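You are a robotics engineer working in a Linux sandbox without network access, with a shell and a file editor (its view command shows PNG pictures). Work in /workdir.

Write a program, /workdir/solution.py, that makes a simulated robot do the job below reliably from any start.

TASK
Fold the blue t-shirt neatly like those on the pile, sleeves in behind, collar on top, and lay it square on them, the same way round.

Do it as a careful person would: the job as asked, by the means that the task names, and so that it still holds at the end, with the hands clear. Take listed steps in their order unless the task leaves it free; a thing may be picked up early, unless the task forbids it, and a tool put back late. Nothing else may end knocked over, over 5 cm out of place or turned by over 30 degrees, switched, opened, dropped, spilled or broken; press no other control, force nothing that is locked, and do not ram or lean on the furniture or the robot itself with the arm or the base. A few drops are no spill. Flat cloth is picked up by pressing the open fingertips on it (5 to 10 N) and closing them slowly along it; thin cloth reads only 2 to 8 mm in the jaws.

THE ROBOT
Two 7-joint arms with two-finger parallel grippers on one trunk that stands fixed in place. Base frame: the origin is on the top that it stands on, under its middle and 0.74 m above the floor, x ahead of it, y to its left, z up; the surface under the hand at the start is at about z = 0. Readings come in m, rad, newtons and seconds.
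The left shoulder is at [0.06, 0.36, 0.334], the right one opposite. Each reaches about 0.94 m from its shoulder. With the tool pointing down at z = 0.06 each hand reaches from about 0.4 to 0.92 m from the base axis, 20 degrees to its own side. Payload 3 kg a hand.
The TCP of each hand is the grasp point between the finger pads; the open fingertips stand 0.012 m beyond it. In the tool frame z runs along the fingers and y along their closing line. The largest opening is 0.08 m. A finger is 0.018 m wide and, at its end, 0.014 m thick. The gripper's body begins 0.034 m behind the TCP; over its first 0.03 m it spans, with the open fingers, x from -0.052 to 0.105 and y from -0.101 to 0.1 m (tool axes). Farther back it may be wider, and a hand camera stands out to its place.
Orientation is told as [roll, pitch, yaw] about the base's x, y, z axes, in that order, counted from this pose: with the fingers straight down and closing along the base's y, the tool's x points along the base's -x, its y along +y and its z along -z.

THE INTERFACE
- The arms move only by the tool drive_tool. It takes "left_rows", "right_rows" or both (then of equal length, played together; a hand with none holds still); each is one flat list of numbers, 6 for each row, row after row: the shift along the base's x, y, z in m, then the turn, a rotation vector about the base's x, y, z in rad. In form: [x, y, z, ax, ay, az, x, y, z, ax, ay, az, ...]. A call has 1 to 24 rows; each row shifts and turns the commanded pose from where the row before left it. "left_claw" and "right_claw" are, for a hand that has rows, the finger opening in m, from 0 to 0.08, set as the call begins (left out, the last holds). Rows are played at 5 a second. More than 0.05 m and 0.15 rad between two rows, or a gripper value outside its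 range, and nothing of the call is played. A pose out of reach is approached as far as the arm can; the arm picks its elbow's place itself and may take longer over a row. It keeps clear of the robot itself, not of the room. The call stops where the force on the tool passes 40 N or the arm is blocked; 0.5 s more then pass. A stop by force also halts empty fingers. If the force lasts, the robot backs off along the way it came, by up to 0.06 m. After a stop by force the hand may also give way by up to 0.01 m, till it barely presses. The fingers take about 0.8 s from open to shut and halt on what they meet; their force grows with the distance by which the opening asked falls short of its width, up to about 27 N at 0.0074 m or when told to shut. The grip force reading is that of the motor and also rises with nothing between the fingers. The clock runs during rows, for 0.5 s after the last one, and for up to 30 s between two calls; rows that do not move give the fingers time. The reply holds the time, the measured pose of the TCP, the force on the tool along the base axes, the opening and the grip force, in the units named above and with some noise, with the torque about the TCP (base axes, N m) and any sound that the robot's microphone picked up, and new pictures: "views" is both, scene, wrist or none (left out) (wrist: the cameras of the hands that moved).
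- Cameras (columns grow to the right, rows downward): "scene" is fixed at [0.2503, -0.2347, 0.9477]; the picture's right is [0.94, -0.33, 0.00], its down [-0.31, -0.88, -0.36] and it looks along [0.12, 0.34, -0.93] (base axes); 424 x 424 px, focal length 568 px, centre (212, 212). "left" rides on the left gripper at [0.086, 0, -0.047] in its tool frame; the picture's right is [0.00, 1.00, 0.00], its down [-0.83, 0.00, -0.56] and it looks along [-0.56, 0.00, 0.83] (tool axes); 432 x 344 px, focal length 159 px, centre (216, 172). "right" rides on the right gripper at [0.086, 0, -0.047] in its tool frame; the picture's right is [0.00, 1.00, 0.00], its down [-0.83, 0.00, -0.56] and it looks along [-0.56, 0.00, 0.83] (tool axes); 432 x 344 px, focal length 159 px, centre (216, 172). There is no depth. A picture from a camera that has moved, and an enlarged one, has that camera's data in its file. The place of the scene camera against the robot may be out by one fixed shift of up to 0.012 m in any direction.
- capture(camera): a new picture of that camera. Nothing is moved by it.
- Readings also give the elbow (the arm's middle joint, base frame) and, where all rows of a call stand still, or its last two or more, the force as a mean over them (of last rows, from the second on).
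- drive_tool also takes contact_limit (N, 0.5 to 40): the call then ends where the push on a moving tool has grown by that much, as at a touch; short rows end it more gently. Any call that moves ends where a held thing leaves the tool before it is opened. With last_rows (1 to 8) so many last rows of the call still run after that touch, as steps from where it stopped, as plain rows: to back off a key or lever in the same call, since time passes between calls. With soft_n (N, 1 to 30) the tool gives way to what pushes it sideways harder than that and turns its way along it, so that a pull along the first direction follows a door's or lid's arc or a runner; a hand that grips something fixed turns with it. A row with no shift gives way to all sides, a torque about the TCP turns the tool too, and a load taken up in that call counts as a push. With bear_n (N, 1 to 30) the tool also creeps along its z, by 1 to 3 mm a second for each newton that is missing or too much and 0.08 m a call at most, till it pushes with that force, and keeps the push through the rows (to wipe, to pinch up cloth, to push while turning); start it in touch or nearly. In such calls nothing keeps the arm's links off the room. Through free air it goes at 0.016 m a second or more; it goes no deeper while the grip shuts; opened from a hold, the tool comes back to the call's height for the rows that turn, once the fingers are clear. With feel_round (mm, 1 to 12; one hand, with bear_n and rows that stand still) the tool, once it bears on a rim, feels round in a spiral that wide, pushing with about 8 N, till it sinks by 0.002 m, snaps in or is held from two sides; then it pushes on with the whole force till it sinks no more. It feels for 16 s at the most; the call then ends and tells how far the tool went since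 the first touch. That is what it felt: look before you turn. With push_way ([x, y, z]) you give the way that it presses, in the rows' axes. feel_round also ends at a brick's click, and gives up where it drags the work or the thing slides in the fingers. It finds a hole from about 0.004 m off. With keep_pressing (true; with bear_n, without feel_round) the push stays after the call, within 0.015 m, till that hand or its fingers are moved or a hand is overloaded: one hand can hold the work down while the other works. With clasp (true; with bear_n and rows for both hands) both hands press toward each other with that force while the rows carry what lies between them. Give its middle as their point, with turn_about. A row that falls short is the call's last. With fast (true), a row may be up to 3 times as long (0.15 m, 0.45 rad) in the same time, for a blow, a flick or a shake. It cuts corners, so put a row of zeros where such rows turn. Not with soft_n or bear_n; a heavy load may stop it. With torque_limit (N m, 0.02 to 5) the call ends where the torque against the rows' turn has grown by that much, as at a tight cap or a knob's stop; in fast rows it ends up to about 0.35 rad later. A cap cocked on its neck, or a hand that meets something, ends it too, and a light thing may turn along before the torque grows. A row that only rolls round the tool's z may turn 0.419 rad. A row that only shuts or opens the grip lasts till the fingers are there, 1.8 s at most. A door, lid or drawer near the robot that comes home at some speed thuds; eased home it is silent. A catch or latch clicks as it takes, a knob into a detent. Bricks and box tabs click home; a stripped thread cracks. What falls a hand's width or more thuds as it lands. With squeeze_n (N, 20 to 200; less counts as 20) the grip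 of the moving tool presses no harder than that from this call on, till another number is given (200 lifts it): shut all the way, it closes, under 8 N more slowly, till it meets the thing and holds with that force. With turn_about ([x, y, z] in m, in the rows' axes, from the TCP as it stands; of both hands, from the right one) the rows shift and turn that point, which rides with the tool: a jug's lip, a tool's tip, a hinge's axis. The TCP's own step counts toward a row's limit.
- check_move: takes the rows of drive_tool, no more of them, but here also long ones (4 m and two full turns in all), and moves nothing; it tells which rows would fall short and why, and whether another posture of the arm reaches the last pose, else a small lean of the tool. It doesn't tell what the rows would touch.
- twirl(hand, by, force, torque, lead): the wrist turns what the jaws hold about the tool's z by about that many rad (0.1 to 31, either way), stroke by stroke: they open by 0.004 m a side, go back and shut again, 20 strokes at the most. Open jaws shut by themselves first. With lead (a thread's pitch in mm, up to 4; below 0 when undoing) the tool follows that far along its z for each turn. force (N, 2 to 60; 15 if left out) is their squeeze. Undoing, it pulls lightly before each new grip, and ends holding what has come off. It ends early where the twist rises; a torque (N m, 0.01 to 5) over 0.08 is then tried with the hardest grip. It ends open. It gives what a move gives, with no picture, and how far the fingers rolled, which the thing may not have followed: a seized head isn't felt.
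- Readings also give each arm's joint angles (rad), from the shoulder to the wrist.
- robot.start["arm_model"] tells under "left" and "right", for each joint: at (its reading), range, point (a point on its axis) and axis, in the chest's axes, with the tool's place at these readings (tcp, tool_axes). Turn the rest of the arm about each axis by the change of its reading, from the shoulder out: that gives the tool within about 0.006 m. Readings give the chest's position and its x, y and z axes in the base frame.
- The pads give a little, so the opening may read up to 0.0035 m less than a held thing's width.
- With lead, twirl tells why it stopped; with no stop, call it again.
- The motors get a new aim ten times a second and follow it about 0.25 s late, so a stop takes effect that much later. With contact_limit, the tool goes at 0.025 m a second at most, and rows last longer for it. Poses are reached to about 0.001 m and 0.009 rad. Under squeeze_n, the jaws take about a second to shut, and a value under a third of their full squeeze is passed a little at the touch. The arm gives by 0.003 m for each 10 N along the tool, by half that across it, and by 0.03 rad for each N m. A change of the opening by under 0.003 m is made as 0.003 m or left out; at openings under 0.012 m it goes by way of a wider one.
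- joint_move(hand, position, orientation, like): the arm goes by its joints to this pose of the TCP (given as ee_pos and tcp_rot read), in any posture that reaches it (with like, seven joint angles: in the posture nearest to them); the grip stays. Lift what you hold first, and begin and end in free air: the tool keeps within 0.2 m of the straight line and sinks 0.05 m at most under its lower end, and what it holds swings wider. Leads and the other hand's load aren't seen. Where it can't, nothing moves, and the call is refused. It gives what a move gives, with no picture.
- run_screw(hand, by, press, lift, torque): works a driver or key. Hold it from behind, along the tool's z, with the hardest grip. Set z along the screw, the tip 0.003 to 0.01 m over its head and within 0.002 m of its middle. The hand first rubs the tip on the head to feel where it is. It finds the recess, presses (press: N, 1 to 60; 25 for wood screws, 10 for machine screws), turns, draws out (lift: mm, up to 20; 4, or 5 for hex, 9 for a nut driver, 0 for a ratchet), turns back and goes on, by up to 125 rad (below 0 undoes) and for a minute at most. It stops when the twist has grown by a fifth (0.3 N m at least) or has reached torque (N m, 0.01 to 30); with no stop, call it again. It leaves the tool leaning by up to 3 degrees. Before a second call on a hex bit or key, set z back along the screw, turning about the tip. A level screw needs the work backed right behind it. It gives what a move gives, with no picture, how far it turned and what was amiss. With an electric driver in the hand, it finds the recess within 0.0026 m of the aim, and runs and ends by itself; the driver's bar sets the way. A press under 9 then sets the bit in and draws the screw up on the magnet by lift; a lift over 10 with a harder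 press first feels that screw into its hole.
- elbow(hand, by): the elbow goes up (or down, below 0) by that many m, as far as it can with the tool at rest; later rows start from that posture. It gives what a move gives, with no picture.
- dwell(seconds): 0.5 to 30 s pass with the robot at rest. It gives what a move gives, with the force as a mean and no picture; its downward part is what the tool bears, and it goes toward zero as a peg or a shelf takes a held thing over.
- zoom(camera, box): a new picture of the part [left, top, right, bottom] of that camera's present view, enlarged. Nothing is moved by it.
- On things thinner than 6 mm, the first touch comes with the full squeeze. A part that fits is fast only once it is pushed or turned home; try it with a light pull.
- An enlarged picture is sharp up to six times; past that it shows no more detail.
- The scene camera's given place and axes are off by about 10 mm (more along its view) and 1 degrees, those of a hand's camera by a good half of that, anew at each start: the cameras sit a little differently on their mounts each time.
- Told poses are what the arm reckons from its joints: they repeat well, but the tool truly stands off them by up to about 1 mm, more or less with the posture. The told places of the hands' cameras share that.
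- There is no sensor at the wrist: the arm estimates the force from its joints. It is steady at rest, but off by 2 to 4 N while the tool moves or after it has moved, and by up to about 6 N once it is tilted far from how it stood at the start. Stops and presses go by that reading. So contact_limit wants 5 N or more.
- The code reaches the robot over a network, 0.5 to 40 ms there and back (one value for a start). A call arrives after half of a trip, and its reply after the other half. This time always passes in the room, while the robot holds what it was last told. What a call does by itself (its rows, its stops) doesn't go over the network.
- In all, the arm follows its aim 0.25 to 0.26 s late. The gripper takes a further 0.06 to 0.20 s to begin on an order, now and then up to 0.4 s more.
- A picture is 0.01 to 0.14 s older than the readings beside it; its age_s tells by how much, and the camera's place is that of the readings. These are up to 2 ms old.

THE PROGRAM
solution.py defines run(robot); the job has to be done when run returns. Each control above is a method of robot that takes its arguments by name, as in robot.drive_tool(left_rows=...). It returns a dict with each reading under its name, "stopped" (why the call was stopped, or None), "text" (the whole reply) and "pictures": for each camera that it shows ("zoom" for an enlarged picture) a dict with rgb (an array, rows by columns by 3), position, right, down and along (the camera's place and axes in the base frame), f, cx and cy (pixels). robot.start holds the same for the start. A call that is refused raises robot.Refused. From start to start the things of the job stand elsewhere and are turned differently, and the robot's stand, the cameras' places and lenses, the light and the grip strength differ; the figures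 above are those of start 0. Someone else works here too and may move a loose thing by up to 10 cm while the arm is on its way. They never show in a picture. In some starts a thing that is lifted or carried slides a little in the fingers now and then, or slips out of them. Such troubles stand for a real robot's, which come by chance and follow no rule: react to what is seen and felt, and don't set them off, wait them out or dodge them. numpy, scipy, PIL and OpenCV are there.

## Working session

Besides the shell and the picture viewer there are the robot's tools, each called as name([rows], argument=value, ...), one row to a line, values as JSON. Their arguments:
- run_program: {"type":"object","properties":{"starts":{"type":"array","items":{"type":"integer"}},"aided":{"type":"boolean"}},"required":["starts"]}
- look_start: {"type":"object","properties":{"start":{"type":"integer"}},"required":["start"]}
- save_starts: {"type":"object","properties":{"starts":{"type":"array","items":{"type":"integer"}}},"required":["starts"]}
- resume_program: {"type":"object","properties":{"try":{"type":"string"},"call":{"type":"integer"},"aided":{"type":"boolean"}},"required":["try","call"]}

Start 0 reads:
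clock: 0.0
left_ee_pos: [0.5928, 0.0505, 0.2989]
left_tcp_rot: [0.0, 0.0, 0.0]
left_ft_force: [0.0, 0.0, 0.0]
left_ft_torque: [0.0, 0.0, 0.0]
left_opening: 0.0799
left_grip_force: 0.1
left_joint angles: [0.459, 0.234, 0.073, 1.852, -0.019, 1.058, 0.539]
left_elbow: [0.1949, 0.2871, 0.6219]
right_ee_pos: [0.4882, -0.3484, 0.2723]
right_tcp_rot: [0.0, -0.002, 0.0]
right_ft_force: [0.0, 0.0, 0.0]
right_ft_torque: [0.0, 0.0, 0.0]
right_opening: 0.0799
right_grip_force: 0.0
right_joint angles: [0.002, -0.281, 0.026, 2.543, 0.009, 0.878, 0.021]
right_elbow: [0.0519, -0.358, 0.6608]
chest position: [-0.0, 0.0001, 0.3339]
chest axes: [[1.0, 0.0, 0.0], [0.0, 1.0, 0.0], [0.0, 0.0, 1.0]]
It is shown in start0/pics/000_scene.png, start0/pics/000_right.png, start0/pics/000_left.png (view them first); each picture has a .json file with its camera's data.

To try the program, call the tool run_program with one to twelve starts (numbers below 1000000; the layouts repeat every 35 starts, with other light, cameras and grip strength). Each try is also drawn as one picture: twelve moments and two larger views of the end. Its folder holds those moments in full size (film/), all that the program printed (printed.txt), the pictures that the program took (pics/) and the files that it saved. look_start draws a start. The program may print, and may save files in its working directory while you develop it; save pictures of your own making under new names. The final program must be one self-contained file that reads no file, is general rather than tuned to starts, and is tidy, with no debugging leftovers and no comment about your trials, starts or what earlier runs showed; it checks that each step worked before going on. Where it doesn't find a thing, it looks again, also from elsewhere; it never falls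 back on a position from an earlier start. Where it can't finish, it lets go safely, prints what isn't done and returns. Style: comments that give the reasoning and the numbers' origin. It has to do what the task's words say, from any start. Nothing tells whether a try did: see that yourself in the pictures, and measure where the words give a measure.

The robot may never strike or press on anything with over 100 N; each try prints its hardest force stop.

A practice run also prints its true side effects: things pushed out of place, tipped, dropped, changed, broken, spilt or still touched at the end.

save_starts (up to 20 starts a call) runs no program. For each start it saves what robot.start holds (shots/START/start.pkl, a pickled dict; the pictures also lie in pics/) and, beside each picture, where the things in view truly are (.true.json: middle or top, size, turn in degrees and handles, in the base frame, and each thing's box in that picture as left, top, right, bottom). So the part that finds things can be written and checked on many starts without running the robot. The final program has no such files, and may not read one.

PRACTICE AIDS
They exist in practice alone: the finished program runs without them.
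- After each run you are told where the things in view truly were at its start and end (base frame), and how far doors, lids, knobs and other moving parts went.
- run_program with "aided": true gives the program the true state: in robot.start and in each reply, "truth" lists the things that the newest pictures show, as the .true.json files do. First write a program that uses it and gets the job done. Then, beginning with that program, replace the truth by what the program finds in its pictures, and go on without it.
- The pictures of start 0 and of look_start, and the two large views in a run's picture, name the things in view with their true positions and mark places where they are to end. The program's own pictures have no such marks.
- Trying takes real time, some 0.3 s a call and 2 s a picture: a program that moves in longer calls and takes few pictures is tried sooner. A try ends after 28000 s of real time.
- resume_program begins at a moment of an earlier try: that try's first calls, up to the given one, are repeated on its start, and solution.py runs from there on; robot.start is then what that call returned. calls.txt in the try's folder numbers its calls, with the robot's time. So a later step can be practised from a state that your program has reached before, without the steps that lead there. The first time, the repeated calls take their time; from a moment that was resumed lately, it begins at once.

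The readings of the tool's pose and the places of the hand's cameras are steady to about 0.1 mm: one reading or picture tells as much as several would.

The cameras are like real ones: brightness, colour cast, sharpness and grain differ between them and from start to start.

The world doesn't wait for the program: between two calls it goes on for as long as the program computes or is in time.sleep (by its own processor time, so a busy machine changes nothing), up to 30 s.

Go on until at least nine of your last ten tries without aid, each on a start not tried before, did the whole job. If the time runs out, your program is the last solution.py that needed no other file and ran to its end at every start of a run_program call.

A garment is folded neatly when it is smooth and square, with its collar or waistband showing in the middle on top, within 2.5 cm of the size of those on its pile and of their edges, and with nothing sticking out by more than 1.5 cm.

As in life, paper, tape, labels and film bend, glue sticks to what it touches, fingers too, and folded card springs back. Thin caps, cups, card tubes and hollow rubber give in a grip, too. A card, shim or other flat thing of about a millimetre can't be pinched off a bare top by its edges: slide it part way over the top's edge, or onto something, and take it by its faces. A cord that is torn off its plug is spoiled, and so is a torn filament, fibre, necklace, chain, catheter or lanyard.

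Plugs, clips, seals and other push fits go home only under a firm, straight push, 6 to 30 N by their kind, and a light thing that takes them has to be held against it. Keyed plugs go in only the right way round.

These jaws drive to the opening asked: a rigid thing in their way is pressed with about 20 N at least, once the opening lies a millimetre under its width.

```bash
cd /workdir; ls -laR . | head -50; cat start0/pics/*.json; nproc; free -g; python3 -c "import numpy, scipy, cv2, PIL; print(numpy.__version__, scipy.__version__, cv2.__version__, PIL.__version__)"
```

```text
.:
total 16
drwxr-xr-x  4 agent agent 4096 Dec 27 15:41 .
drwxr-xr-x 22 root  root  4096 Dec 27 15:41 ..
drwxr-xr-x  2 agent agent 4096 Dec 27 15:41 pics
drwxr-xr-x  3 agent agent 4096 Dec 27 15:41 start0

./pics:
total 8
drwxr-xr-x 2 agent agent 4096 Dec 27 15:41 .
drwxr-xr-x 4 agent agent 4096 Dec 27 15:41 ..

./start0:
total 12
drwxr-xr-x 3 agent agent 4096 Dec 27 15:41 .
drwxr-xr-x 4 agent agent 4096 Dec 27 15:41 ..
drwxr-xr-x 2 agent agent 4096 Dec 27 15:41 pics

./start0/pics:
total 720
drwxr-xr-x 2 agent agent   4096 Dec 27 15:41 .
drwxr-xr-x 3 agent agent   4096 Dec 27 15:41 ..
-rw-r--r-- 1 agent agent    195 Jan  1  1970 000_left.json
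-rw-r--r-- 1 agent agent 245083 Jan  1  1970 000_left.png
-rw-r--r-- 1 agent agent    194 Jan  1  1970 000_right.json
-rw-r--r-- 1 agent agent 212020 Jan  1  1970 000_right.png
-rw-r--r-- 1 agent agent    198 Jan  1  1970 000_scene.json
-rw-r--r-- 1 agent agent 256800 Jan  1  1970 000_scene.png
{"position": [0.5066, 0.0498, 0.3458], "right": [0.0007, 1.0, 0.0007], "down": [0.8273, -0.0009, 0.5618], "along": [0.5618, 0.0002, -0.8273], "f": 158.8, "cx": 216.0, "cy": 172.0, "age_s": 0.033}{"position": [0.403, -0.3493, 0.3191], "right": [0.0009, 1.0, -0.0], "down": [0.8271, -0.0007, 0.5621], "along": [0.5621, -0.0005, -0.8271], "f": 158.8, "cx": 216.0, "cy": 172.0, "age_s": 0.035}{"position": [0.2503, -0.2347, 0.9477], "right": [0.9442, -0.3293, 0.0], "down": [-0.3078, -0.8826, -0.3553], "along": [0.117, 0.3355, -0.9348], "f": 568.1, "cx": 212.0, "cy": 212.0, "age_s": 0.029}2
               total        used        free      shared  buff/cache   available
Mem:               3           0           3           0           0           3
Swap:              0           0           0
2.3.5 1.16.1 4.12.0 12.3.0
```

View /workdir/start0/pics/000_scene.png

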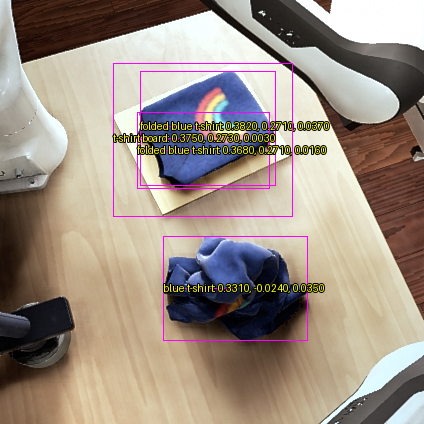

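View /workdir/start0/pics/000_left.png

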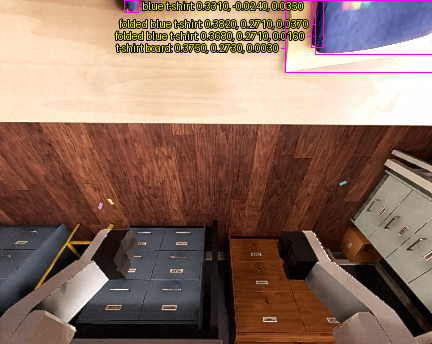

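View /workdir/start0/pics/000_right.png

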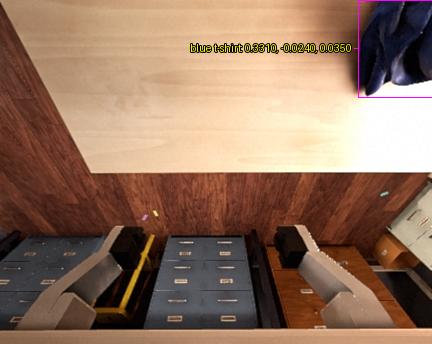

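save_starts(starts=[0,1,2,3,4,5,6,7,8,9,10,11,12,13,14,15,16,17,18,19])

```text
shots/0: start.pkl, pics/000_scene.true.json, pics/000_right.true.json, pics/000_left.true.json
shots/1: start.pkl, pics/000_scene.true.json, pics/000_right.true.json, pics/000_left.true.json
shots/2: start.pkl, pics/000_scene.true.json, pics/000_right.true.json, pics/000_left.true.json
shots/3: start.pkl, pics/000_scene.true.json, pics/000_right.true.json, pics/000_left.true.json
shots/4: start.pkl, pics/000_scene.true.json, pics/000_right.true.json, pics/000_left.true.json
shots/5: start.pkl, pics/000_scene.true.json, pics/000_right.true.json, pics/000_left.true.json
shots/6: start.pkl, pics/000_scene.true.json, pics/000_right.true.json, pics/000_left.true.json
shots/7: start.pkl, pics/000_scene.true.json, pics/000_right.true.json, pics/000_left.true.json
shots/8: start.pkl, pics/000_scene.true.json, pics/000_right.true.json, pics/000_left.true.json
shots/9: start.pkl, pics/000_scene.true.json, pics/000_right.true.json, pics/000_left.true.json
shots/10: start.pkl, pics/000_scene.true.json, pics/000_right.true.json, pics/000_left.true.json
shots/11: start.pkl, pics/000_scene.true.json, pics/000_right.true.json, pics/000_left.true.json
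shots/12: start.pkl, pics/000_scene.true.json, pics/000_right.true.json, pics/000_left.true.json
shots/13: start.pkl, pics/000_scene.true.json, pics/000_right.true.json, pics/000_left.true.json
shots/14: start.pkl, pics/000_scene.true.json, pics/000_right.true.json, pics/000_left.true.json
shots/15: start.pkl, pics/000_scene.true.json, pics/000_right.true.json, pics/000_left.true.json
shots/16: start.pkl, pics/000_scene.true.json, pics/000_right.true.json, pics/000_left.true.json
shots/17: start.pkl, pics/000_scene.true.json, pics/000_right.true.json, pics/000_left.true.json
shots/18: start.pkl, pics/000_scene.true.json, pics/000_right.true.json, pics/000_left.true.json
shots/19: start.pkl, pics/000_scene.true.json, pics/000_right.true.json, pics/000_left.true.json
```

look_start(start=1)

```text
clock: 0.0
left_ee_pos: [0.5978, 0.2424, 0.3481]
left_tcp_rot: [0.0, 0.0, -0.002]
left_ft_force: [0.0, 0.0, 0.0]
left_ft_torque: [0.0, 0.0, 0.0]
left_opening: 0.0799
left_grip_force: 0.1
left_joint angles: [0.133, -0.003, 0.082, 2.032, 0.002, 1.115, 0.213]
left_elbow: [0.14, 0.343, 0.65]
right_ee_pos: [0.5586, -0.2575, 0.3402]
right_tcp_rot: [0.0, 0.0, -0.002]
right_ft_force: [0.0, 0.0, 0.0]
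right_ft_torque: [0.0, 0.0, 0.0]
right_opening: 0.0799
right_grip_force: 0.1
right_joint angles: [0.101, -0.12, 0.099, 2.187, 0.014, 1.075, 0.194]
right_elbow: [0.1019, -0.348, 0.658]
chest position: [0.0, 0.0001, 0.334]
chest axes: [[1.0, -0.0004, 0.0], [0.0004, 1.0, 0.0], [0.0, 0.0, 1.0]]
pictures: runs/002_start1/pics/000_scene.png, runs/002_start1/pics/000_right.png, runs/002_start1/pics/000_left.png
```

save_starts(starts=[20,21,22,23,24,25,26,27,28,29,30,31,32,33,34,35,36,37,38,39])

```text
shots/20: start.pkl, pics/000_scene.true.json, pics/000_right.true.json, pics/000_left.true.json
shots/21: start.pkl, pics/000_scene.true.json, pics/000_right.true.json, pics/000_left.true.json
shots/22: start.pkl, pics/000_scene.true.json, pics/000_right.true.json, pics/000_left.true.json
shots/23: start.pkl, pics/000_scene.true.json, pics/000_right.true.json, pics/000_left.true.json
shots/24: start.pkl, pics/000_scene.true.json, pics/000_right.true.json, pics/000_left.true.json
shots/25: start.pkl, pics/000_scene.true.json, pics/000_right.true.json, pics/000_left.true.json
shots/26: start.pkl, pics/000_scene.true.json, pics/000_right.true.json, pics/000_left.true.json
shots/27: start.pkl, pics/000_scene.true.json, pics/000_right.true.json, pics/000_left.true.json
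shots/28: start.pkl, pics/000_scene.true.json, pics/000_right.true.json, pics/000_left.true.json
shots/29: start.pkl, pics/000_scene.true.json, pics/000_right.true.json, pics/000_left.true.json
shots/30: start.pkl, pics/000_scene.true.json, pics/000_right.true.json, pics/000_left.true.json
shots/31: start.pkl, pics/000_scene.true.json, pics/000_right.true.json, pics/000_left.true.json
shots/32: start.pkl, pics/000_scene.true.json, pics/000_right.true.json, pics/000_left.true.json
shots/33: start.pkl, pics/000_scene.true.json, pics/000_right.true.json, pics/000_left.true.json
shots/34: start.pkl, pics/000_scene.true.json, pics/000_right.true.json, pics/000_left.true.json
shots/35: start.pkl, pics/000_scene.true.json, pics/000_right.true.json, pics/000_left.true.json
shots/36: start.pkl, pics/000_scene.true.json, pics/000_right.true.json, pics/000_left.true.json
shots/37: start.pkl, pics/000_scene.true.json, pics/000_right.true.json, pics/000_left.true.json
shots/38: start.pkl, pics/000_scene.true.json, pics/000_right.true.json, pics/000_left.true.json
shots/39: start.pkl, pics/000_scene.true.json, pics/000_right.true.json, pics/000_left.true.json
```

```bash
cd /workdir; ls shots/0 shots/0/pics; cat shots/0/pics/*.true.json; python3 -c "
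import pickle
d=pickle.load(open('shots/0/start.pkl','rb'))
for k,v in d.items():
    if k=='pictures':
        for c,p in v.items(): print(c,{kk:(vv if kk!='rgb' else vv.shape) for kk,vv in p.items()})
    else: print(k,repr(v))
"; pip list 2>/dev/null; which gcc g++ cc clang
```

```text
shots/0:
pics
start.pkl

shots/0/pics:
000_left.json
000_left.png
000_left.true.json
000_right.json
000_right.png
000_right.true.json
000_scene.json
000_scene.png
000_scene.true.json
{"time_s": 0.0, "things": [{"name": "blue t-shirt", "centre": [0.331, -0.024, 0.035], "corners": [[0.367, -0.119, 0.003], [0.449, -0.07, 0.006], [0.315, 0.078, 0.005], [0.213, -0.036, 0.005]], "top_z": 0.118, "own_corners": [[0.404, -0.003, 0.002], [0.339, -0.027, 0.001], [0.253, 0.048, 0.001], [0.412, -0.085, 0.001]], "lies_open": 0.21, "neck": [0.239, -0.029, 0.002], "box": [124, 0, 138, 12]}, {"name": "folded blue t-shirt", "centre": [0.382, 0.271, 0.037], "size": [0.189, 0.229, 0.021], "yaw": 99.0, "tilt": 0, "foot_top_z": [0.027, 0.048], "box": [315, 0, 432, 54]}, {"name": "folded blue t-shirt", "centre": [0.368, 0.271, 0.016], "size": [0.189, 0.229, 0.021], "yaw": 96.0, "tilt": 0, "foot_top_z": [0.004, 0.028], "box": [311, 0, 323, 47]}, {"name": "t-shirt board", "centre": [0.375, 0.273, 0.003], "size": [0.23, 0.27, 0.006], "yaw": 98.0, "tilt": 0, "foot_top_z": [0.0, 0.006], "box": [285, 0, 432, 72]}]}{"time_s": 0.0, "things": [{"name": "blue t-shirt", "centre": [0.331, -0.024, 0.035], "corners": [[0.367, -0.119, 0.003], [0.449, -0.07, 0.006], [0.315, 0.078, 0.005], [0.213, -0.036, 0.005]], "top_z": 0.118, "own_corners": [[0.404, -0.003, 0.002], [0.339, -0.027, 0.001], [0.253, 0.048, 0.001], [0.412, -0.085, 0.001]], "lies_open": 0.21, "neck": [0.239, -0.029, 0.002], "box": [358, 0, 432, 97]}, {"name":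 "folded blue t-shirt", "centre": [0.382, 0.271, 0.037], "size": [0.189, 0.229, 0.021], "yaw": 99.0, "tilt": 0, "foot_top_z": [0.027, 0.048]}, {"name": "folded blue t-shirt", "centre": [0.368, 0.271, 0.016], "size": [0.189, 0.229, 0.021], "yaw": 96.0, "tilt": 0, "foot_top_z": [0.004, 0.028]}, {"name": "t-shirt board", "centre": [0.375, 0.273, 0.003], "size": [0.23, 0.27, 0.006], "yaw": 98.0, "tilt": 0, "foot_top_z": [0.0, 0.006]}]}{"time_s": 0.0, "things": [{"name": "blue t-shirt", "centre": [0.331, -0.024, 0.035], "corners": [[0.367, -0.119, 0.003], [0.449, -0.07, 0.006], [0.315, 0.078, 0.005], [0.213, -0.036, 0.005]], "top_z": 0.118, "own_corners": [[0.404, -0.003, 0.002], [0.339, -0.027, 0.001], [0.253, 0.048, 0.001], [0.412, -0.085, 0.001]], "lies_open": 0.21, "neck": [0.239, -0.029, 0.002], "box": [163, 236, 307, 340]}, {"name": "folded blue t-shirt", "centre": [0.382, 0.271, 0.037], "size": [0.189, 0.229, 0.021], "yaw": 99.0, "tilt": 0, "foot_top_z": [0.027, 0.048], "box": [140, 71, 275, 185]}, {"name": "folded blue t-shirt", "centre": [0.368, 0.271, 0.016], "size": [0.189, 0.229, 0.021], "yaw": 96.0, "tilt": 0, "foot_top_z": [0.004, 0.028], "box": [137, 112, 269, 188]}, {"name": "t-shirt board", "centre": [0.375, 0.273, 0.003], "size": [0.23, 0.27, 0.006], "yaw": 98.0, "tilt": 0, "foot_top_z": [0.0, 0.006], "box": [113, 63, 292, 216]}]}stopped None
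text 'clock: 0.0\nleft_ee_pos: [0.5928, 0.0505, 0.2989]\nleft_tcp_rot: [0.0, 0.0, 0.0]\nleft_ft_force: [0.0, 0.0, 0.0]\nleft_ft_torque: [0.0, 0.0, 0.0]\nleft_opening: 0.0799\nleft_grip_force: 0.1\nleft_joint angles: [0.459, 0.234, 0.073, 1.852, -0.019, 1.058, 0.539]\nleft_elbow: [0.1949, 0.2871, 0.6219]\nright_ee_pos: [0.4882, -0.3484, 0.2723]\nright_tcp_rot: [0.0, -0.002, 0.0]\nright_ft_force: [0.0, 0.0, 0.0]\nright_ft_torque: [0.0, 0.0, 0.0]\nright_opening: 0.0799\nright_grip_force: 0.0\nright_joint angles: [0.002, -0.281, 0.026, 2.543, 0.009, 0.878, 0.021]\nright_elbow: [0.0519, -0.358, 0.6608]\nchest position: [-0.0, 0.0001, 0.3339]\nchest axes: [[1.0, 0.0, 0.0], [0.0, 1.0, 0.0], [0.0, 0.0, 1.0]]'
clock 0.0
left_ee_pos [0.5928, 0.0505, 0.2989]
left_tcp_rot [0.0, 0.0, 0.0]
left_ft_force [0.0, 0.0, 0.0]
left_ft_torque [0.0, 0.0, 0.0]
left_opening 0.0799
left_grip_force 0.1
left_joint angles [0.459, 0.234, 0.073, 1.852, -0.019, 1.058, 0.539]
left_elbow [0.1949, 0.2871, 0.6219]
right_ee_pos [0.4882, -0.3484, 0.2723]
right_tcp_rot [0.0, -0.002, 0.0]
right_ft_force [0.0, 0.0, 0.0]
right_ft_torque [0.0, 0.0, 0.0]
right_opening 0.0799
right_grip_force 0.0
right_joint angles [0.002, -0.281, 0.026, 2.543, 0.009, 0.878, 0.021]
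right_elbow [0.0519, -0.358, 0.6608]
chest position [-0.0, 0.0001, 0.3339]
chest axes [[1.0, 0.0, 0.0], [0.0, 1.0, 0.0], [0.0, 0.0, 1.0]]
scene {'position': array([ 0.2503, -0.2347,  0.9477]), 'right': array([ 0.9442, -0.3293,  0.    ]), 'down': array([-0.3078, -0.8826, -0.3553]), 'along': array([ 0.117 ,  0.3355, -0.9348]), 'f': 568.1, 'cx': 212.0, 'cy': 212.0, 'age_s': 0.029, 'rgb': (424, 424, 3)}
right {'position': array([ 0.403 , -0.3493,  0.3191]), 'right': array([ 9.e-04,  1.e+00, -0.e+00]), 'down': array([ 8.271e-01, -7.000e-04,  5.621e-01]), 'along': array([ 5.621e-01, -5.000e-04, -8.271e-01]), 'f': 158.8, 'cx': 216.0, 'cy': 172.0, 'age_s': 0.035, 'rgb': (344, 432, 3)}
left {'position': array([0.5066, 0.0498, 0.3458]), 'right': array([7.e-04, 1.e+00, 7.e-04]), 'down': array([ 0.8273, -0.0009,  0.5618]), 'along': array([ 5.618e-01,  2.000e-04, -8.273e-01]), 'f': 158.8, 'cx': 216.0, 'cy': 172.0, 'age_s': 0.033, 'rgb': (344, 432, 3)}
arm_model {'left': {'at': [0.4592, 0.23318, 0.07261, 1.85127, -0.01972, 1.05767, 0.53913], 'range': [[-2.86234, 2.86234], [-1.72788, 1.72788], [-2.86234, 2.86234], [0.10472, 3.03687], [-2.86234, 2.86234], [-0.57596, 3.12414], [-3.64774, 2.07694]], 'point': [[0.06, 0.36, 0.0], [0.06, 0.36, 0.0], [0.1254, 0.3276, 0.3075], [0.1946, 0.2868, 0.2885], [0.5172, 0.0956, 0.1719], [0.5172, 0.0956, 0.1719], [0.5927, 0.0504, 0.0649]], 'axis': [[0.0, 0.0, -1.0], [0.4432, 0.8964, 0.0], [-0.2071, 0.1024, -0.973], [0.5052, 0.8628, -0.0167], [-0.7477, 0.4473, 0.4908], [0.5136, 0.858, 0.0004], [-0.0003, -0.0003, 1.0]], 'slides': [False, False, False, False, False, False, False], 'tcp': [0.5928, 0.0505, -0.0351], 'tool_axes': [[-1.0, 0.0003, -0.0003], [0.0003, 1.0, 0.0003], [0.0003, 0.0003, -1.0]]}, 'right': {'at': [0.0014, -0.281, 0.02531, 2.54294, 0.00873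, 0.87842, 0.02077], 'range': [[-2.86234, 2.86234], [-1.72788, 1.72788], [-2.86234, 2.86234], [0.10472, 3.03687], [-2.86234, 2.86234], [-0.57596, 3.12414], [-3.64774, 2.07694]], 'point': [[0.06, -0.36, 0.0], [0.06, -0.36, 0.0], [-0.0276, -0.3601, 0.3036], [0.0516, -0.3579, 0.3265], [0.4, -0.3502, 0.1452], [0.4, -0.3502, 0.1452], [0.4881, -0.3485, 0.0383]], 'axis': [[0.0, 0.0, 1.0], [-0.0014, 1.0, 0.0], [-0.2772, -0.0004, 0.9608], [-0.0258, 0.9996, -0.007], [0.7702, 0.0154, -0.6376], [-0.0202, 0.9998, -0.0003], [0.001, -0.0003, -1.0]], 'slides': [False, False, False, False, False, False, False], 'tcp': [0.4882, -0.3485, -0.0617], 'tool_axes': [[-1.0, 0.0006, -0.001], [0.0006, 1.0, -0.0003], [0.001, -0.0003, -1.0]]}}which: no gcc in (/usr/local/sbin:/usr/local/bin:/usr/sbin:/usr/bin:/sbin:/bin)
which: no g++ in (/usr/local/sbin:/usr/local/bin:/usr/sbin:/usr/bin:/sbin:/bin)
which: no cc in (/usr/local/sbin:/usr/local/bin:/usr/sbin:/usr/bin:/sbin:/bin)
which: no clang in (/usr/local/sbin:/usr/local/bin:/usr/sbin:/usr/bin:/sbin:/bin)
```

```bash
cd /workdir; cat > sheet.py <<'E'
import sys
from PIL import Image, ImageDraw
def sheet(paths,out,cols=4,scale=1.0,labels=None):
    ims=[Image.open(p).convert('RGB') if isinstance(p,str) else Image.fromarray(p) for p in paths]
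    w=int(max(i.width for i in ims)*scale);h=int(max(i.height for i in ims)*scale)
    rows=(len(ims)+cols-1)//cols
    S=Image.new('RGB',(w*cols,h*rows))
    for k,i in enumerate(ims):
        i=i.resize((int(i.width*scale),int(i.height*scale)),Image.LANCZOS)
        d=ImageDraw.Draw(i); d.text((3,3),str(labels[k]) if labels else (paths[k][-22:] if isinstance(paths[k],str) else str(k)),fill=(255,0,0))
        S.paste(i,((k%cols)*w,(k//cols)*h))
    S.save(out)
if __name__=='__main__':
    sheet(sys.argv[4:],sys.argv[1],int(sys.argv[2]),float(sys.argv[3]))
E
python3 sheet.py /tmp/a.png 5 0.85 $(for i in $(seq 0 19); do echo shots/$i/pics/000_scene.png; done)
python3 sheet.py /tmp/b.png 5 0.85 $(for i in $(seq 20 39); do echo shots/$i/pics/000_scene.png; done)
python3 - <<'E'
import json,pickle
for i in range(40):
    t=json.load(open(f'/workdir/shots/{i}/pics/000_scene.true.json'))['things']
    d=pickle.load(open(f'/workdir/shots/{i}/start.pkl','rb'))
    s=d['pictures']['scene']
    print(i,[ (x['name'][:6],x['centre'],x.get('yaw'),x.get('lies_open')) for x in t if x['name'][:4] in('blue',)],[(x['centre'],x['size'],x['yaw']) for x in t if x['name'][:4]=='fold'][0],len(t),s['position'],round(s['f']))
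E
python3 -c "import pkgutil; print([m.name for m in pkgutil.iter_modules() if 'site' in str(m.module_finder) or 'dist' in str(m.module_finder)])"; python3 --version; lscpu | head -30
```

```text
0 [('blue t', [0.331, -0.024, 0.035], None, 0.21)] ([0.382, 0.271, 0.037], [0.189, 0.229, 0.021], 99.0) 4 [ 0.2503 -0.2347  0.9477] 568
1 [('blue t', [0.404, -0.038, 0.035], None, 0.21)] ([0.384, 0.317, 0.037], [0.189, 0.229, 0.021], 117.0) 3 [0.2312 0.2528 0.9572] 582
2 [('blue t', [0.253, 0.055, 0.035], None, 0.21)] ([0.549, 0.193, 0.037], [0.189, 0.229, 0.021], 42.0) 4 [0.6251 0.0918 1.0391] 582
3 [('blue t', [0.28, 0.098, 0.035], None, 0.21)] ([0.411, 0.35, 0.037], [0.189, 0.229, 0.021], 94.0) 4 [ 0.0911 -0.0685  0.9646] 440
4 [('blue t', [0.381, 0.13, 0.035], None, 0.21)] ([0.438, 0.498, 0.037], [0.189, 0.229, 0.021], 87.0) 3 [0.2667 0.2181 0.9636] 569
5 [('blue t', [0.341, 0.055, 0.035], None, 0.21)] ([0.473, 0.316, 0.037], [0.189, 0.229, 0.021], 91.0) 4 [ 0.2556 -0.1335  0.9572] 582
6 [('blue t', [0.368, -0.027, 0.035], None, 0.21)] ([0.381, 0.334, 0.037], [0.189, 0.229, 0.021], 80.0) 4 [ 0.5646 -0.0845  0.938 ] 582
7 [('blue t', [0.391, -0.215, 0.035], None, 0.21)] ([0.387, 0.145, 0.037], [0.189, 0.229, 0.021], 102.0) 4 [ 0.2247 -0.2445  0.951 ] 582
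8 [('blue t', [0.223, 0.094, 0.035], None, 0.21)] ([0.541, 0.245, 0.037], [0.189, 0.229, 0.021], 69.0) 4 [0.4965 0.065  1.0626] 582
9 [('blue t', [0.359, 0.08, 0.035], None, 0.21)] ([0.351, 0.39, 0.037], [0.189, 0.229, 0.021], 96.0) 3 [0.2096 0.2373 0.9855] 578
10 [('blue t', [0.403, 0.07, 0.035], None, 0.21)] ([0.426, 0.332, 0.037], [0.189, 0.229, 0.021], 101.0) 4 [0.3235 0.0745 1.0319] 582
11 [('blue t', [0.26, 0.076, 0.035], None, 0.21)] ([0.518, 0.234, 0.037], [0.189, 0.229, 0.021], 26.0) 4 [0.5462 0.1124 1.0076] 582
12 [('blue t', [0.281, 0.046, 0.035], None, 0.21)] ([0.596, 0.249, 0.037], [0.189, 0.229, 0.021], 59.0) 4 [0.2377 0.2319 0.9814] 456
['OpenGL', 'PIL', 'absl', 'etils', 'fsspec', 'glfw', 'importlib_resources', 'mujoco', 'numpy', 'scipy', 'typing_extensions', 'zipp']
Python 3.13.15Traceback (most recent call last):
  File "<stdin>", line 6, in <module>
IndexError: list index out of range
bash: lscpu: command not found
```

View /tmp/a.png

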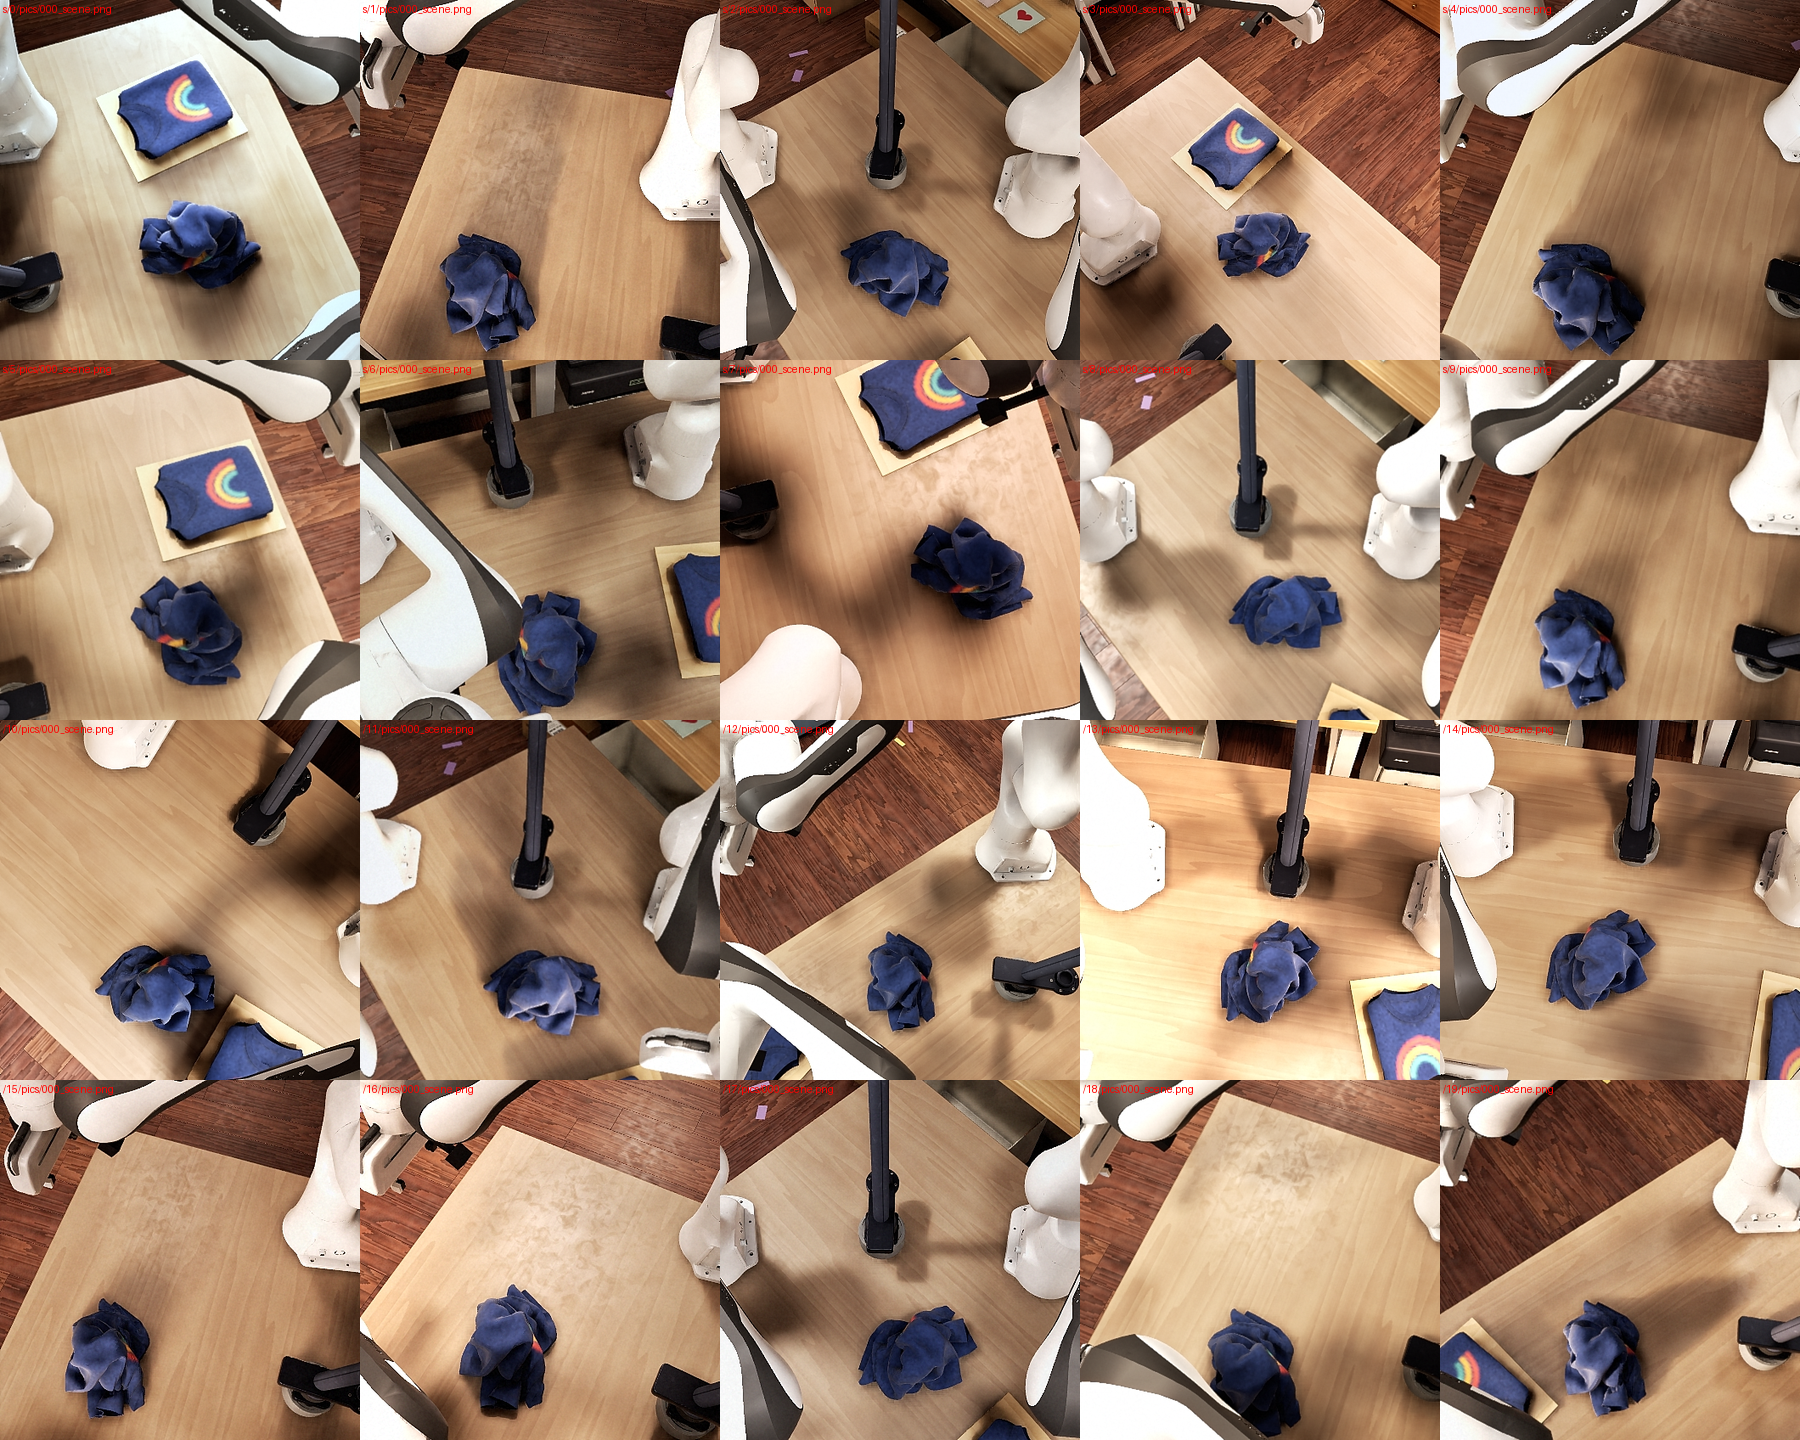

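View /tmp/b.png

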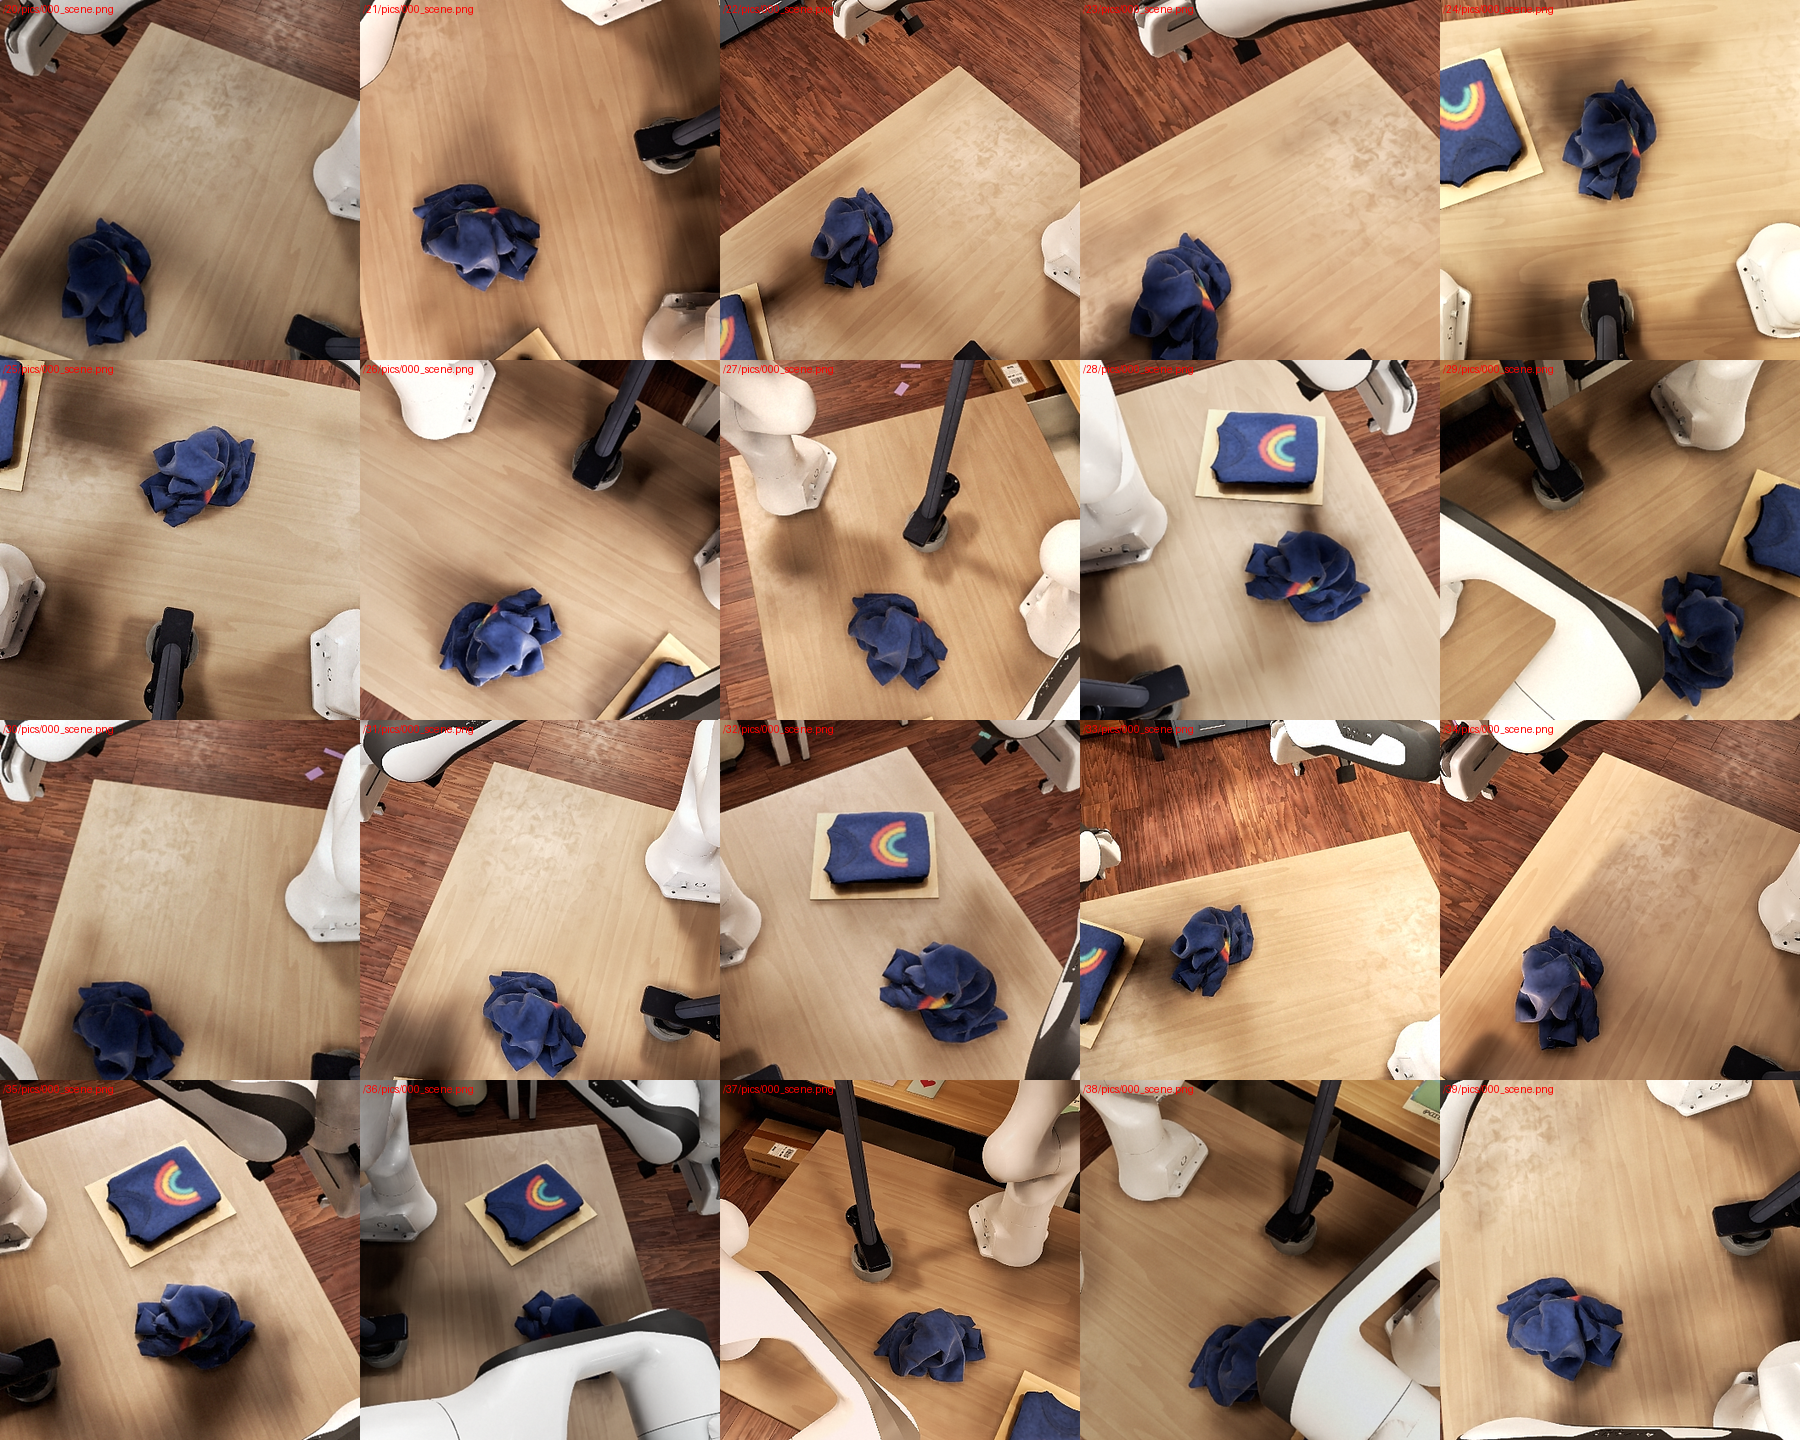

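```bash
cd /workdir; python3 - <<'E'
import json,pickle,numpy as np
np.set_printoptions(precision=3,suppress=True,linewidth=200)
for i in range(40):
    T={}
    for c in('scene','left','right'):
        for x in json.load(open(f'/workdir/shots/{i}/pics/000_{c}.true.json'))['things']:
            T[(x['name'],tuple(x['centre']))]=x
    t=list(T.values())
    d=pickle.load(open(f'/workdir/shots/{i}/start.pkl','rb'))
    s=d['pictures']['scene']
    b=[x for x in t if x['name'][:4]=='blue'][0]
    c=np.array(b['centre']); n=np.array(b['neck'])-c
    a=np.arctan2(n[1],n[0]); R=np.array([[np.cos(a),np.sin(a)],[-np.sin(a),np.cos(a)]])
    oc=(np.array(b['own_corners'])-c)[:,:2]@R.T
    bd=[(x['centre'][:2],x['yaw']) for x in t if 'board' in x['name']]
    f=[(x['centre'][:2],x['yaw']) for x in t if x['name'][:4]=='fold']
    print(i,c[:2],round(np.degrees(a)%360),oc.ravel(),bd,f)
E
```

```text
0 [ 0.331 -0.024] 183 [-0.074 -0.017 -0.008  0.003  0.074 -0.076 -0.078  0.065] [([0.375, 0.273], 98.0)] [([0.382, 0.271], 99.0), ([0.368, 0.271], 96.0)]
1 [ 0.404 -0.038] 154 [-0.074 -0.018 -0.008  0.003  0.074 -0.076 -0.077  0.065] [([0.376, 0.317], 116.0)] [([0.384, 0.317], 117.0)]
2 [0.253 0.055] 104 [-0.073 -0.016 -0.007  0.004  0.074 -0.077 -0.076  0.066] [([0.547, 0.2], 41.0)] [([0.549, 0.193], 42.0), ([0.549, 0.208], 40.0)]
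3 [0.28  0.098] 173 [-0.073 -0.017 -0.007  0.003  0.075 -0.077 -0.077  0.065] [([0.404, 0.353], 92.0)] [([0.411, 0.35], 94.0), ([0.398, 0.355], 91.0)]
4 [0.381 0.13 ] 180 [-0.074 -0.017 -0.009  0.003  0.074 -0.077 -0.077  0.065] [([0.432, 0.502], 85.0)] [([0.438, 0.498], 87.0)]
5 [0.341 0.055] 146 [-0.073 -0.017 -0.008  0.003  0.075 -0.077 -0.077  0.065] [([0.466, 0.319], 90.0)] [([0.473, 0.316], 91.0), ([0.462, 0.324], 88.0)]
6 [ 0.368 -0.027] 178 [-0.073 -0.017 -0.009  0.003  0.075 -0.077 -0.077  0.066] [([0.375, 0.339], 79.0)] [([0.381, 0.334], 80.0), ([0.373, 0.348], 78.0)]
7 [ 0.391 -0.215] 166 [-0.073 -0.017 -0.008  0.003  0.074 -0.077 -0.077  0.066] [([0.38, 0.147], 101.0)] [([0.387, 0.145], 102.0), ([0.374, 0.144], 100.0)]
8 [0.223 0.094] 130 [-0.073 -0.017 -0.008  0.003  0.074 -0.077 -0.077  0.065] [([0.536, 0.25], 68.0)] [([0.541, 0.245], 69.0), ([0.535, 0.257], 67.0)]
9 [0.359 0.08 ] 154 [-0.074 -0.018 -0.008  0.003  0.075 -0.077 -0.077  0.065] [([0.344, 0.393], 95.0)] [([0.351, 0.39], 96.0)]
10 [0.403 0.07 ] 160 [-0.073 -0.018 -0.009  0.003  0.074 -0.077 -0.078  0.065] [([0.418, 0.334], 100.0)] [([0.426, 0.332], 101.0), ([0.412, 0.331], 99.0)]
11 [0.26  0.076] 124 [-0.074 -0.016 -0.007  0.004  0.073 -0.077 -0.076  0.066] [([0.518, 0.241], 25.0)] [([0.518, 0.234], 26.0), ([0.519, 0.244], 24.0)]
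12 [0.281 0.046] 139 [-0.074 -0.016 -0.008  0.003  0.074 -0.077 -0.076  0.066] [([0.592, 0.256], 58.0)] [([0.596, 0.249], 59.0), ([0.586, 0.258], 56.0)]
13 [ 0.22  -0.005] 172 [-0.073 -0.017 -0.007  0.003  0.075 -0.077 -0.077  0.065] [] []
14 [ 0.27  -0.035] 164 [-0.073 -0.016 -0.007  0.004  0.074 -0.076 -0.077  0.066] [([0.377, 0.401], 85.0)] [([0.384, 0.397], 86.0), ([0.374, 0.409], 84.0)]
15 [0.401 0.062] 143 [-0.073 -0.016 -0.008  0.004  0.073 -0.077 -0.076  0.066] [([0.434, 0.395], 106.0)] [([0.442, 0.394], 107.0), ([0.429, 0.394], 105.0)]
16 [0.332 0.039] 142 [-0.074 -0.016 -0.008  0.004  0.074 -0.077 -0.077  0.066] [([0.422, 0.44], 75.0)] [([0.428, 0.435], 76.0), ([0.421, 0.447], 73.0)]
17 [0.255 0.08 ] 145 [-0.074 -0.017 -0.009  0.004  0.074 -0.077 -0.077  0.066] [([0.5, 0.234], 41.0)] [([0.502, 0.227], 42.0), ([0.503, 0.242], 40.0)]
18 [0.307 0.127] 155 [-0.074 -0.015 -0.008  0.004  0.074 -0.077 -0.077  0.067] [([0.39, 0.468], 105.0)] [([0.398, 0.467], 106.0), ([0.384, 0.466], 103.0)]
19 [0.333 0.074] 143 [-0.073 -0.016 -0.008  0.004  0.074 -0.077 -0.077  0.066] [([0.579, 0.204], 56.0)] [([0.583, 0.197], 57.0), ([0.572, 0.206], 54.0)]
20 [0.407 0.053] 151 [-0.073 -0.016 -0.008  0.004  0.074 -0.077 -0.077  0.066] [([0.398, 0.319], 99.0)] [([0.405, 0.317], 100.0)]
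21 [0.384 0.085] 171 [-0.073 -0.016 -0.009  0.003  0.075 -0.077 -0.077  0.066] [([0.385, 0.431], 114.0)] [([0.392, 0.43], 115.0)]
22 [0.409 0.003] 158 [-0.074 -0.017 -0.008  0.003  0.074 -0.077 -0.078  0.065] [([0.382, 0.381], 69.0)] [([0.387, 0.376], 71.0), ([0.381, 0.384], 68.0)]
23 [0.313 0.173] 173 [-0.073 -0.017 -0.009  0.003  0.075 -0.078 -0.077  0.065] [([0.437, 0.479], 75.0)] [([0.443, 0.474], 77.0), ([0.435, 0.486], 74.0)]
24 [ 0.333 -0.043] 189 [-0.074 -0.016 -0.009  0.003  0.074 -0.077 -0.077  0.065] [([0.393, 0.238], 103.0)] [([0.4, 0.237], 104.0), ([0.387, 0.235], 102.0)]
25 [0.338 0.008] 159 [-0.074 -0.017 -0.009  0.003  0.074 -0.077 -0.077  0.066] [([0.37, 0.468], 92.0)] [([0.377, 0.465], 93.0), ([0.365, 0.471], 90.0)]
26 [0.403 0.012] 172 [-0.073 -0.017 -0.008  0.003  0.074 -0.077 -0.076  0.066] [] [([0.383, 0.373], 80.0), ([0.375, 0.387], 77.0)]
27 [0.258 0.054] 101 [-0.074 -0.016 -0.007  0.003  0.074 -0.077 -0.077  0.066] [([0.537, 0.193], 47.0)] [([0.54, 0.186], 49.0), ([0.534, 0.199], 46.0)]
28 [0.344 0.121] 171 [-0.073 -0.016 -0.008  0.004  0.075 -0.077 -0.077  0.066] [([0.371, 0.414], 64.0)] [([0.376, 0.408], 65.0), ([0.371, 0.415], 62.0)]
29 [0.404 0.042] 166 [-0.073 -0.017 -0.008  0.003  0.074 -0.077 -0.077  0.066] [([0.381, 0.331], 120.0)] [([0.389, 0.331], 122.0), ([0.377, 0.336], 119.0)]
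30 [ 0.417 -0.017] 173 [-0.073 -0.017 -0.008  0.003  0.075 -0.077 -0.077  0.065] [([0.436, 0.279], 85.0)] [([0.443, 0.275], 87.0)]
31 [0.272 0.097] 178 [-0.074 -0.016 -0.008  0.004  0.073 -0.077 -0.077  0.066] [([0.341, 0.369], 102.0)] [([0.349, 0.367], 103.0)]
32 [0.385 0.039] 156 [-0.074 -0.016 -0.008  0.004  0.074 -0.076 -0.077  0.066] [([0.405, 0.381], 64.0)] [([0.41, 0.375], 65.0), ([0.405, 0.381], 63.0)]
33 [0.413 0.045] 164 [-0.074 -0.015 -0.007  0.004  0.074 -0.077 -0.076  0.067] [([0.422, 0.372], 58.0)] [([0.426, 0.365], 59.0), ([0.423, 0.373], 56.0)]
34 [0.4  0.01] 153 [-0.073 -0.017 -0.007  0.003  0.074 -0.077 -0.077  0.065] [([0.381, 0.379], 84.0)] [([0.387, 0.375], 85.0)]
35 [ 0.331 -0.024] 183 [-0.074 -0.017 -0.008  0.003  0.074 -0.076 -0.078  0.065] [] [([0.382, 0.271], 99.0)]
36 [ 0.404 -0.037] 155 [-0.074 -0.016 -0.008  0.004  0.074 -0.077 -0.077  0.067] [([0.376, 0.317], 116.0)] [([0.384, 0.317], 117.0), ([0.371, 0.322], 115.0)]
37 [0.253 0.055] 104 [-0.073 -0.016 -0.007  0.004  0.074 -0.077 -0.076  0.066] [([0.547, 0.2], 41.0)] [([0.549, 0.193], 42.0), ([0.549, 0.208], 40.0)]
38 [0.28  0.098] 173 [-0.073 -0.017 -0.007  0.003  0.075 -0.077 -0.077  0.065] [([0.404, 0.353], 92.0)] [([0.411, 0.35], 94.0), ([0.398, 0.355], 91.0)]
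39 [0.381 0.13 ] 180 [-0.074 -0.017 -0.009  0.003  0.074 -0.077 -0.077  0.066] [([0.432, 0.502], 85.0)] [([0.438, 0.498], 87.0), ([0.429, 0.51], 84.0)]
```

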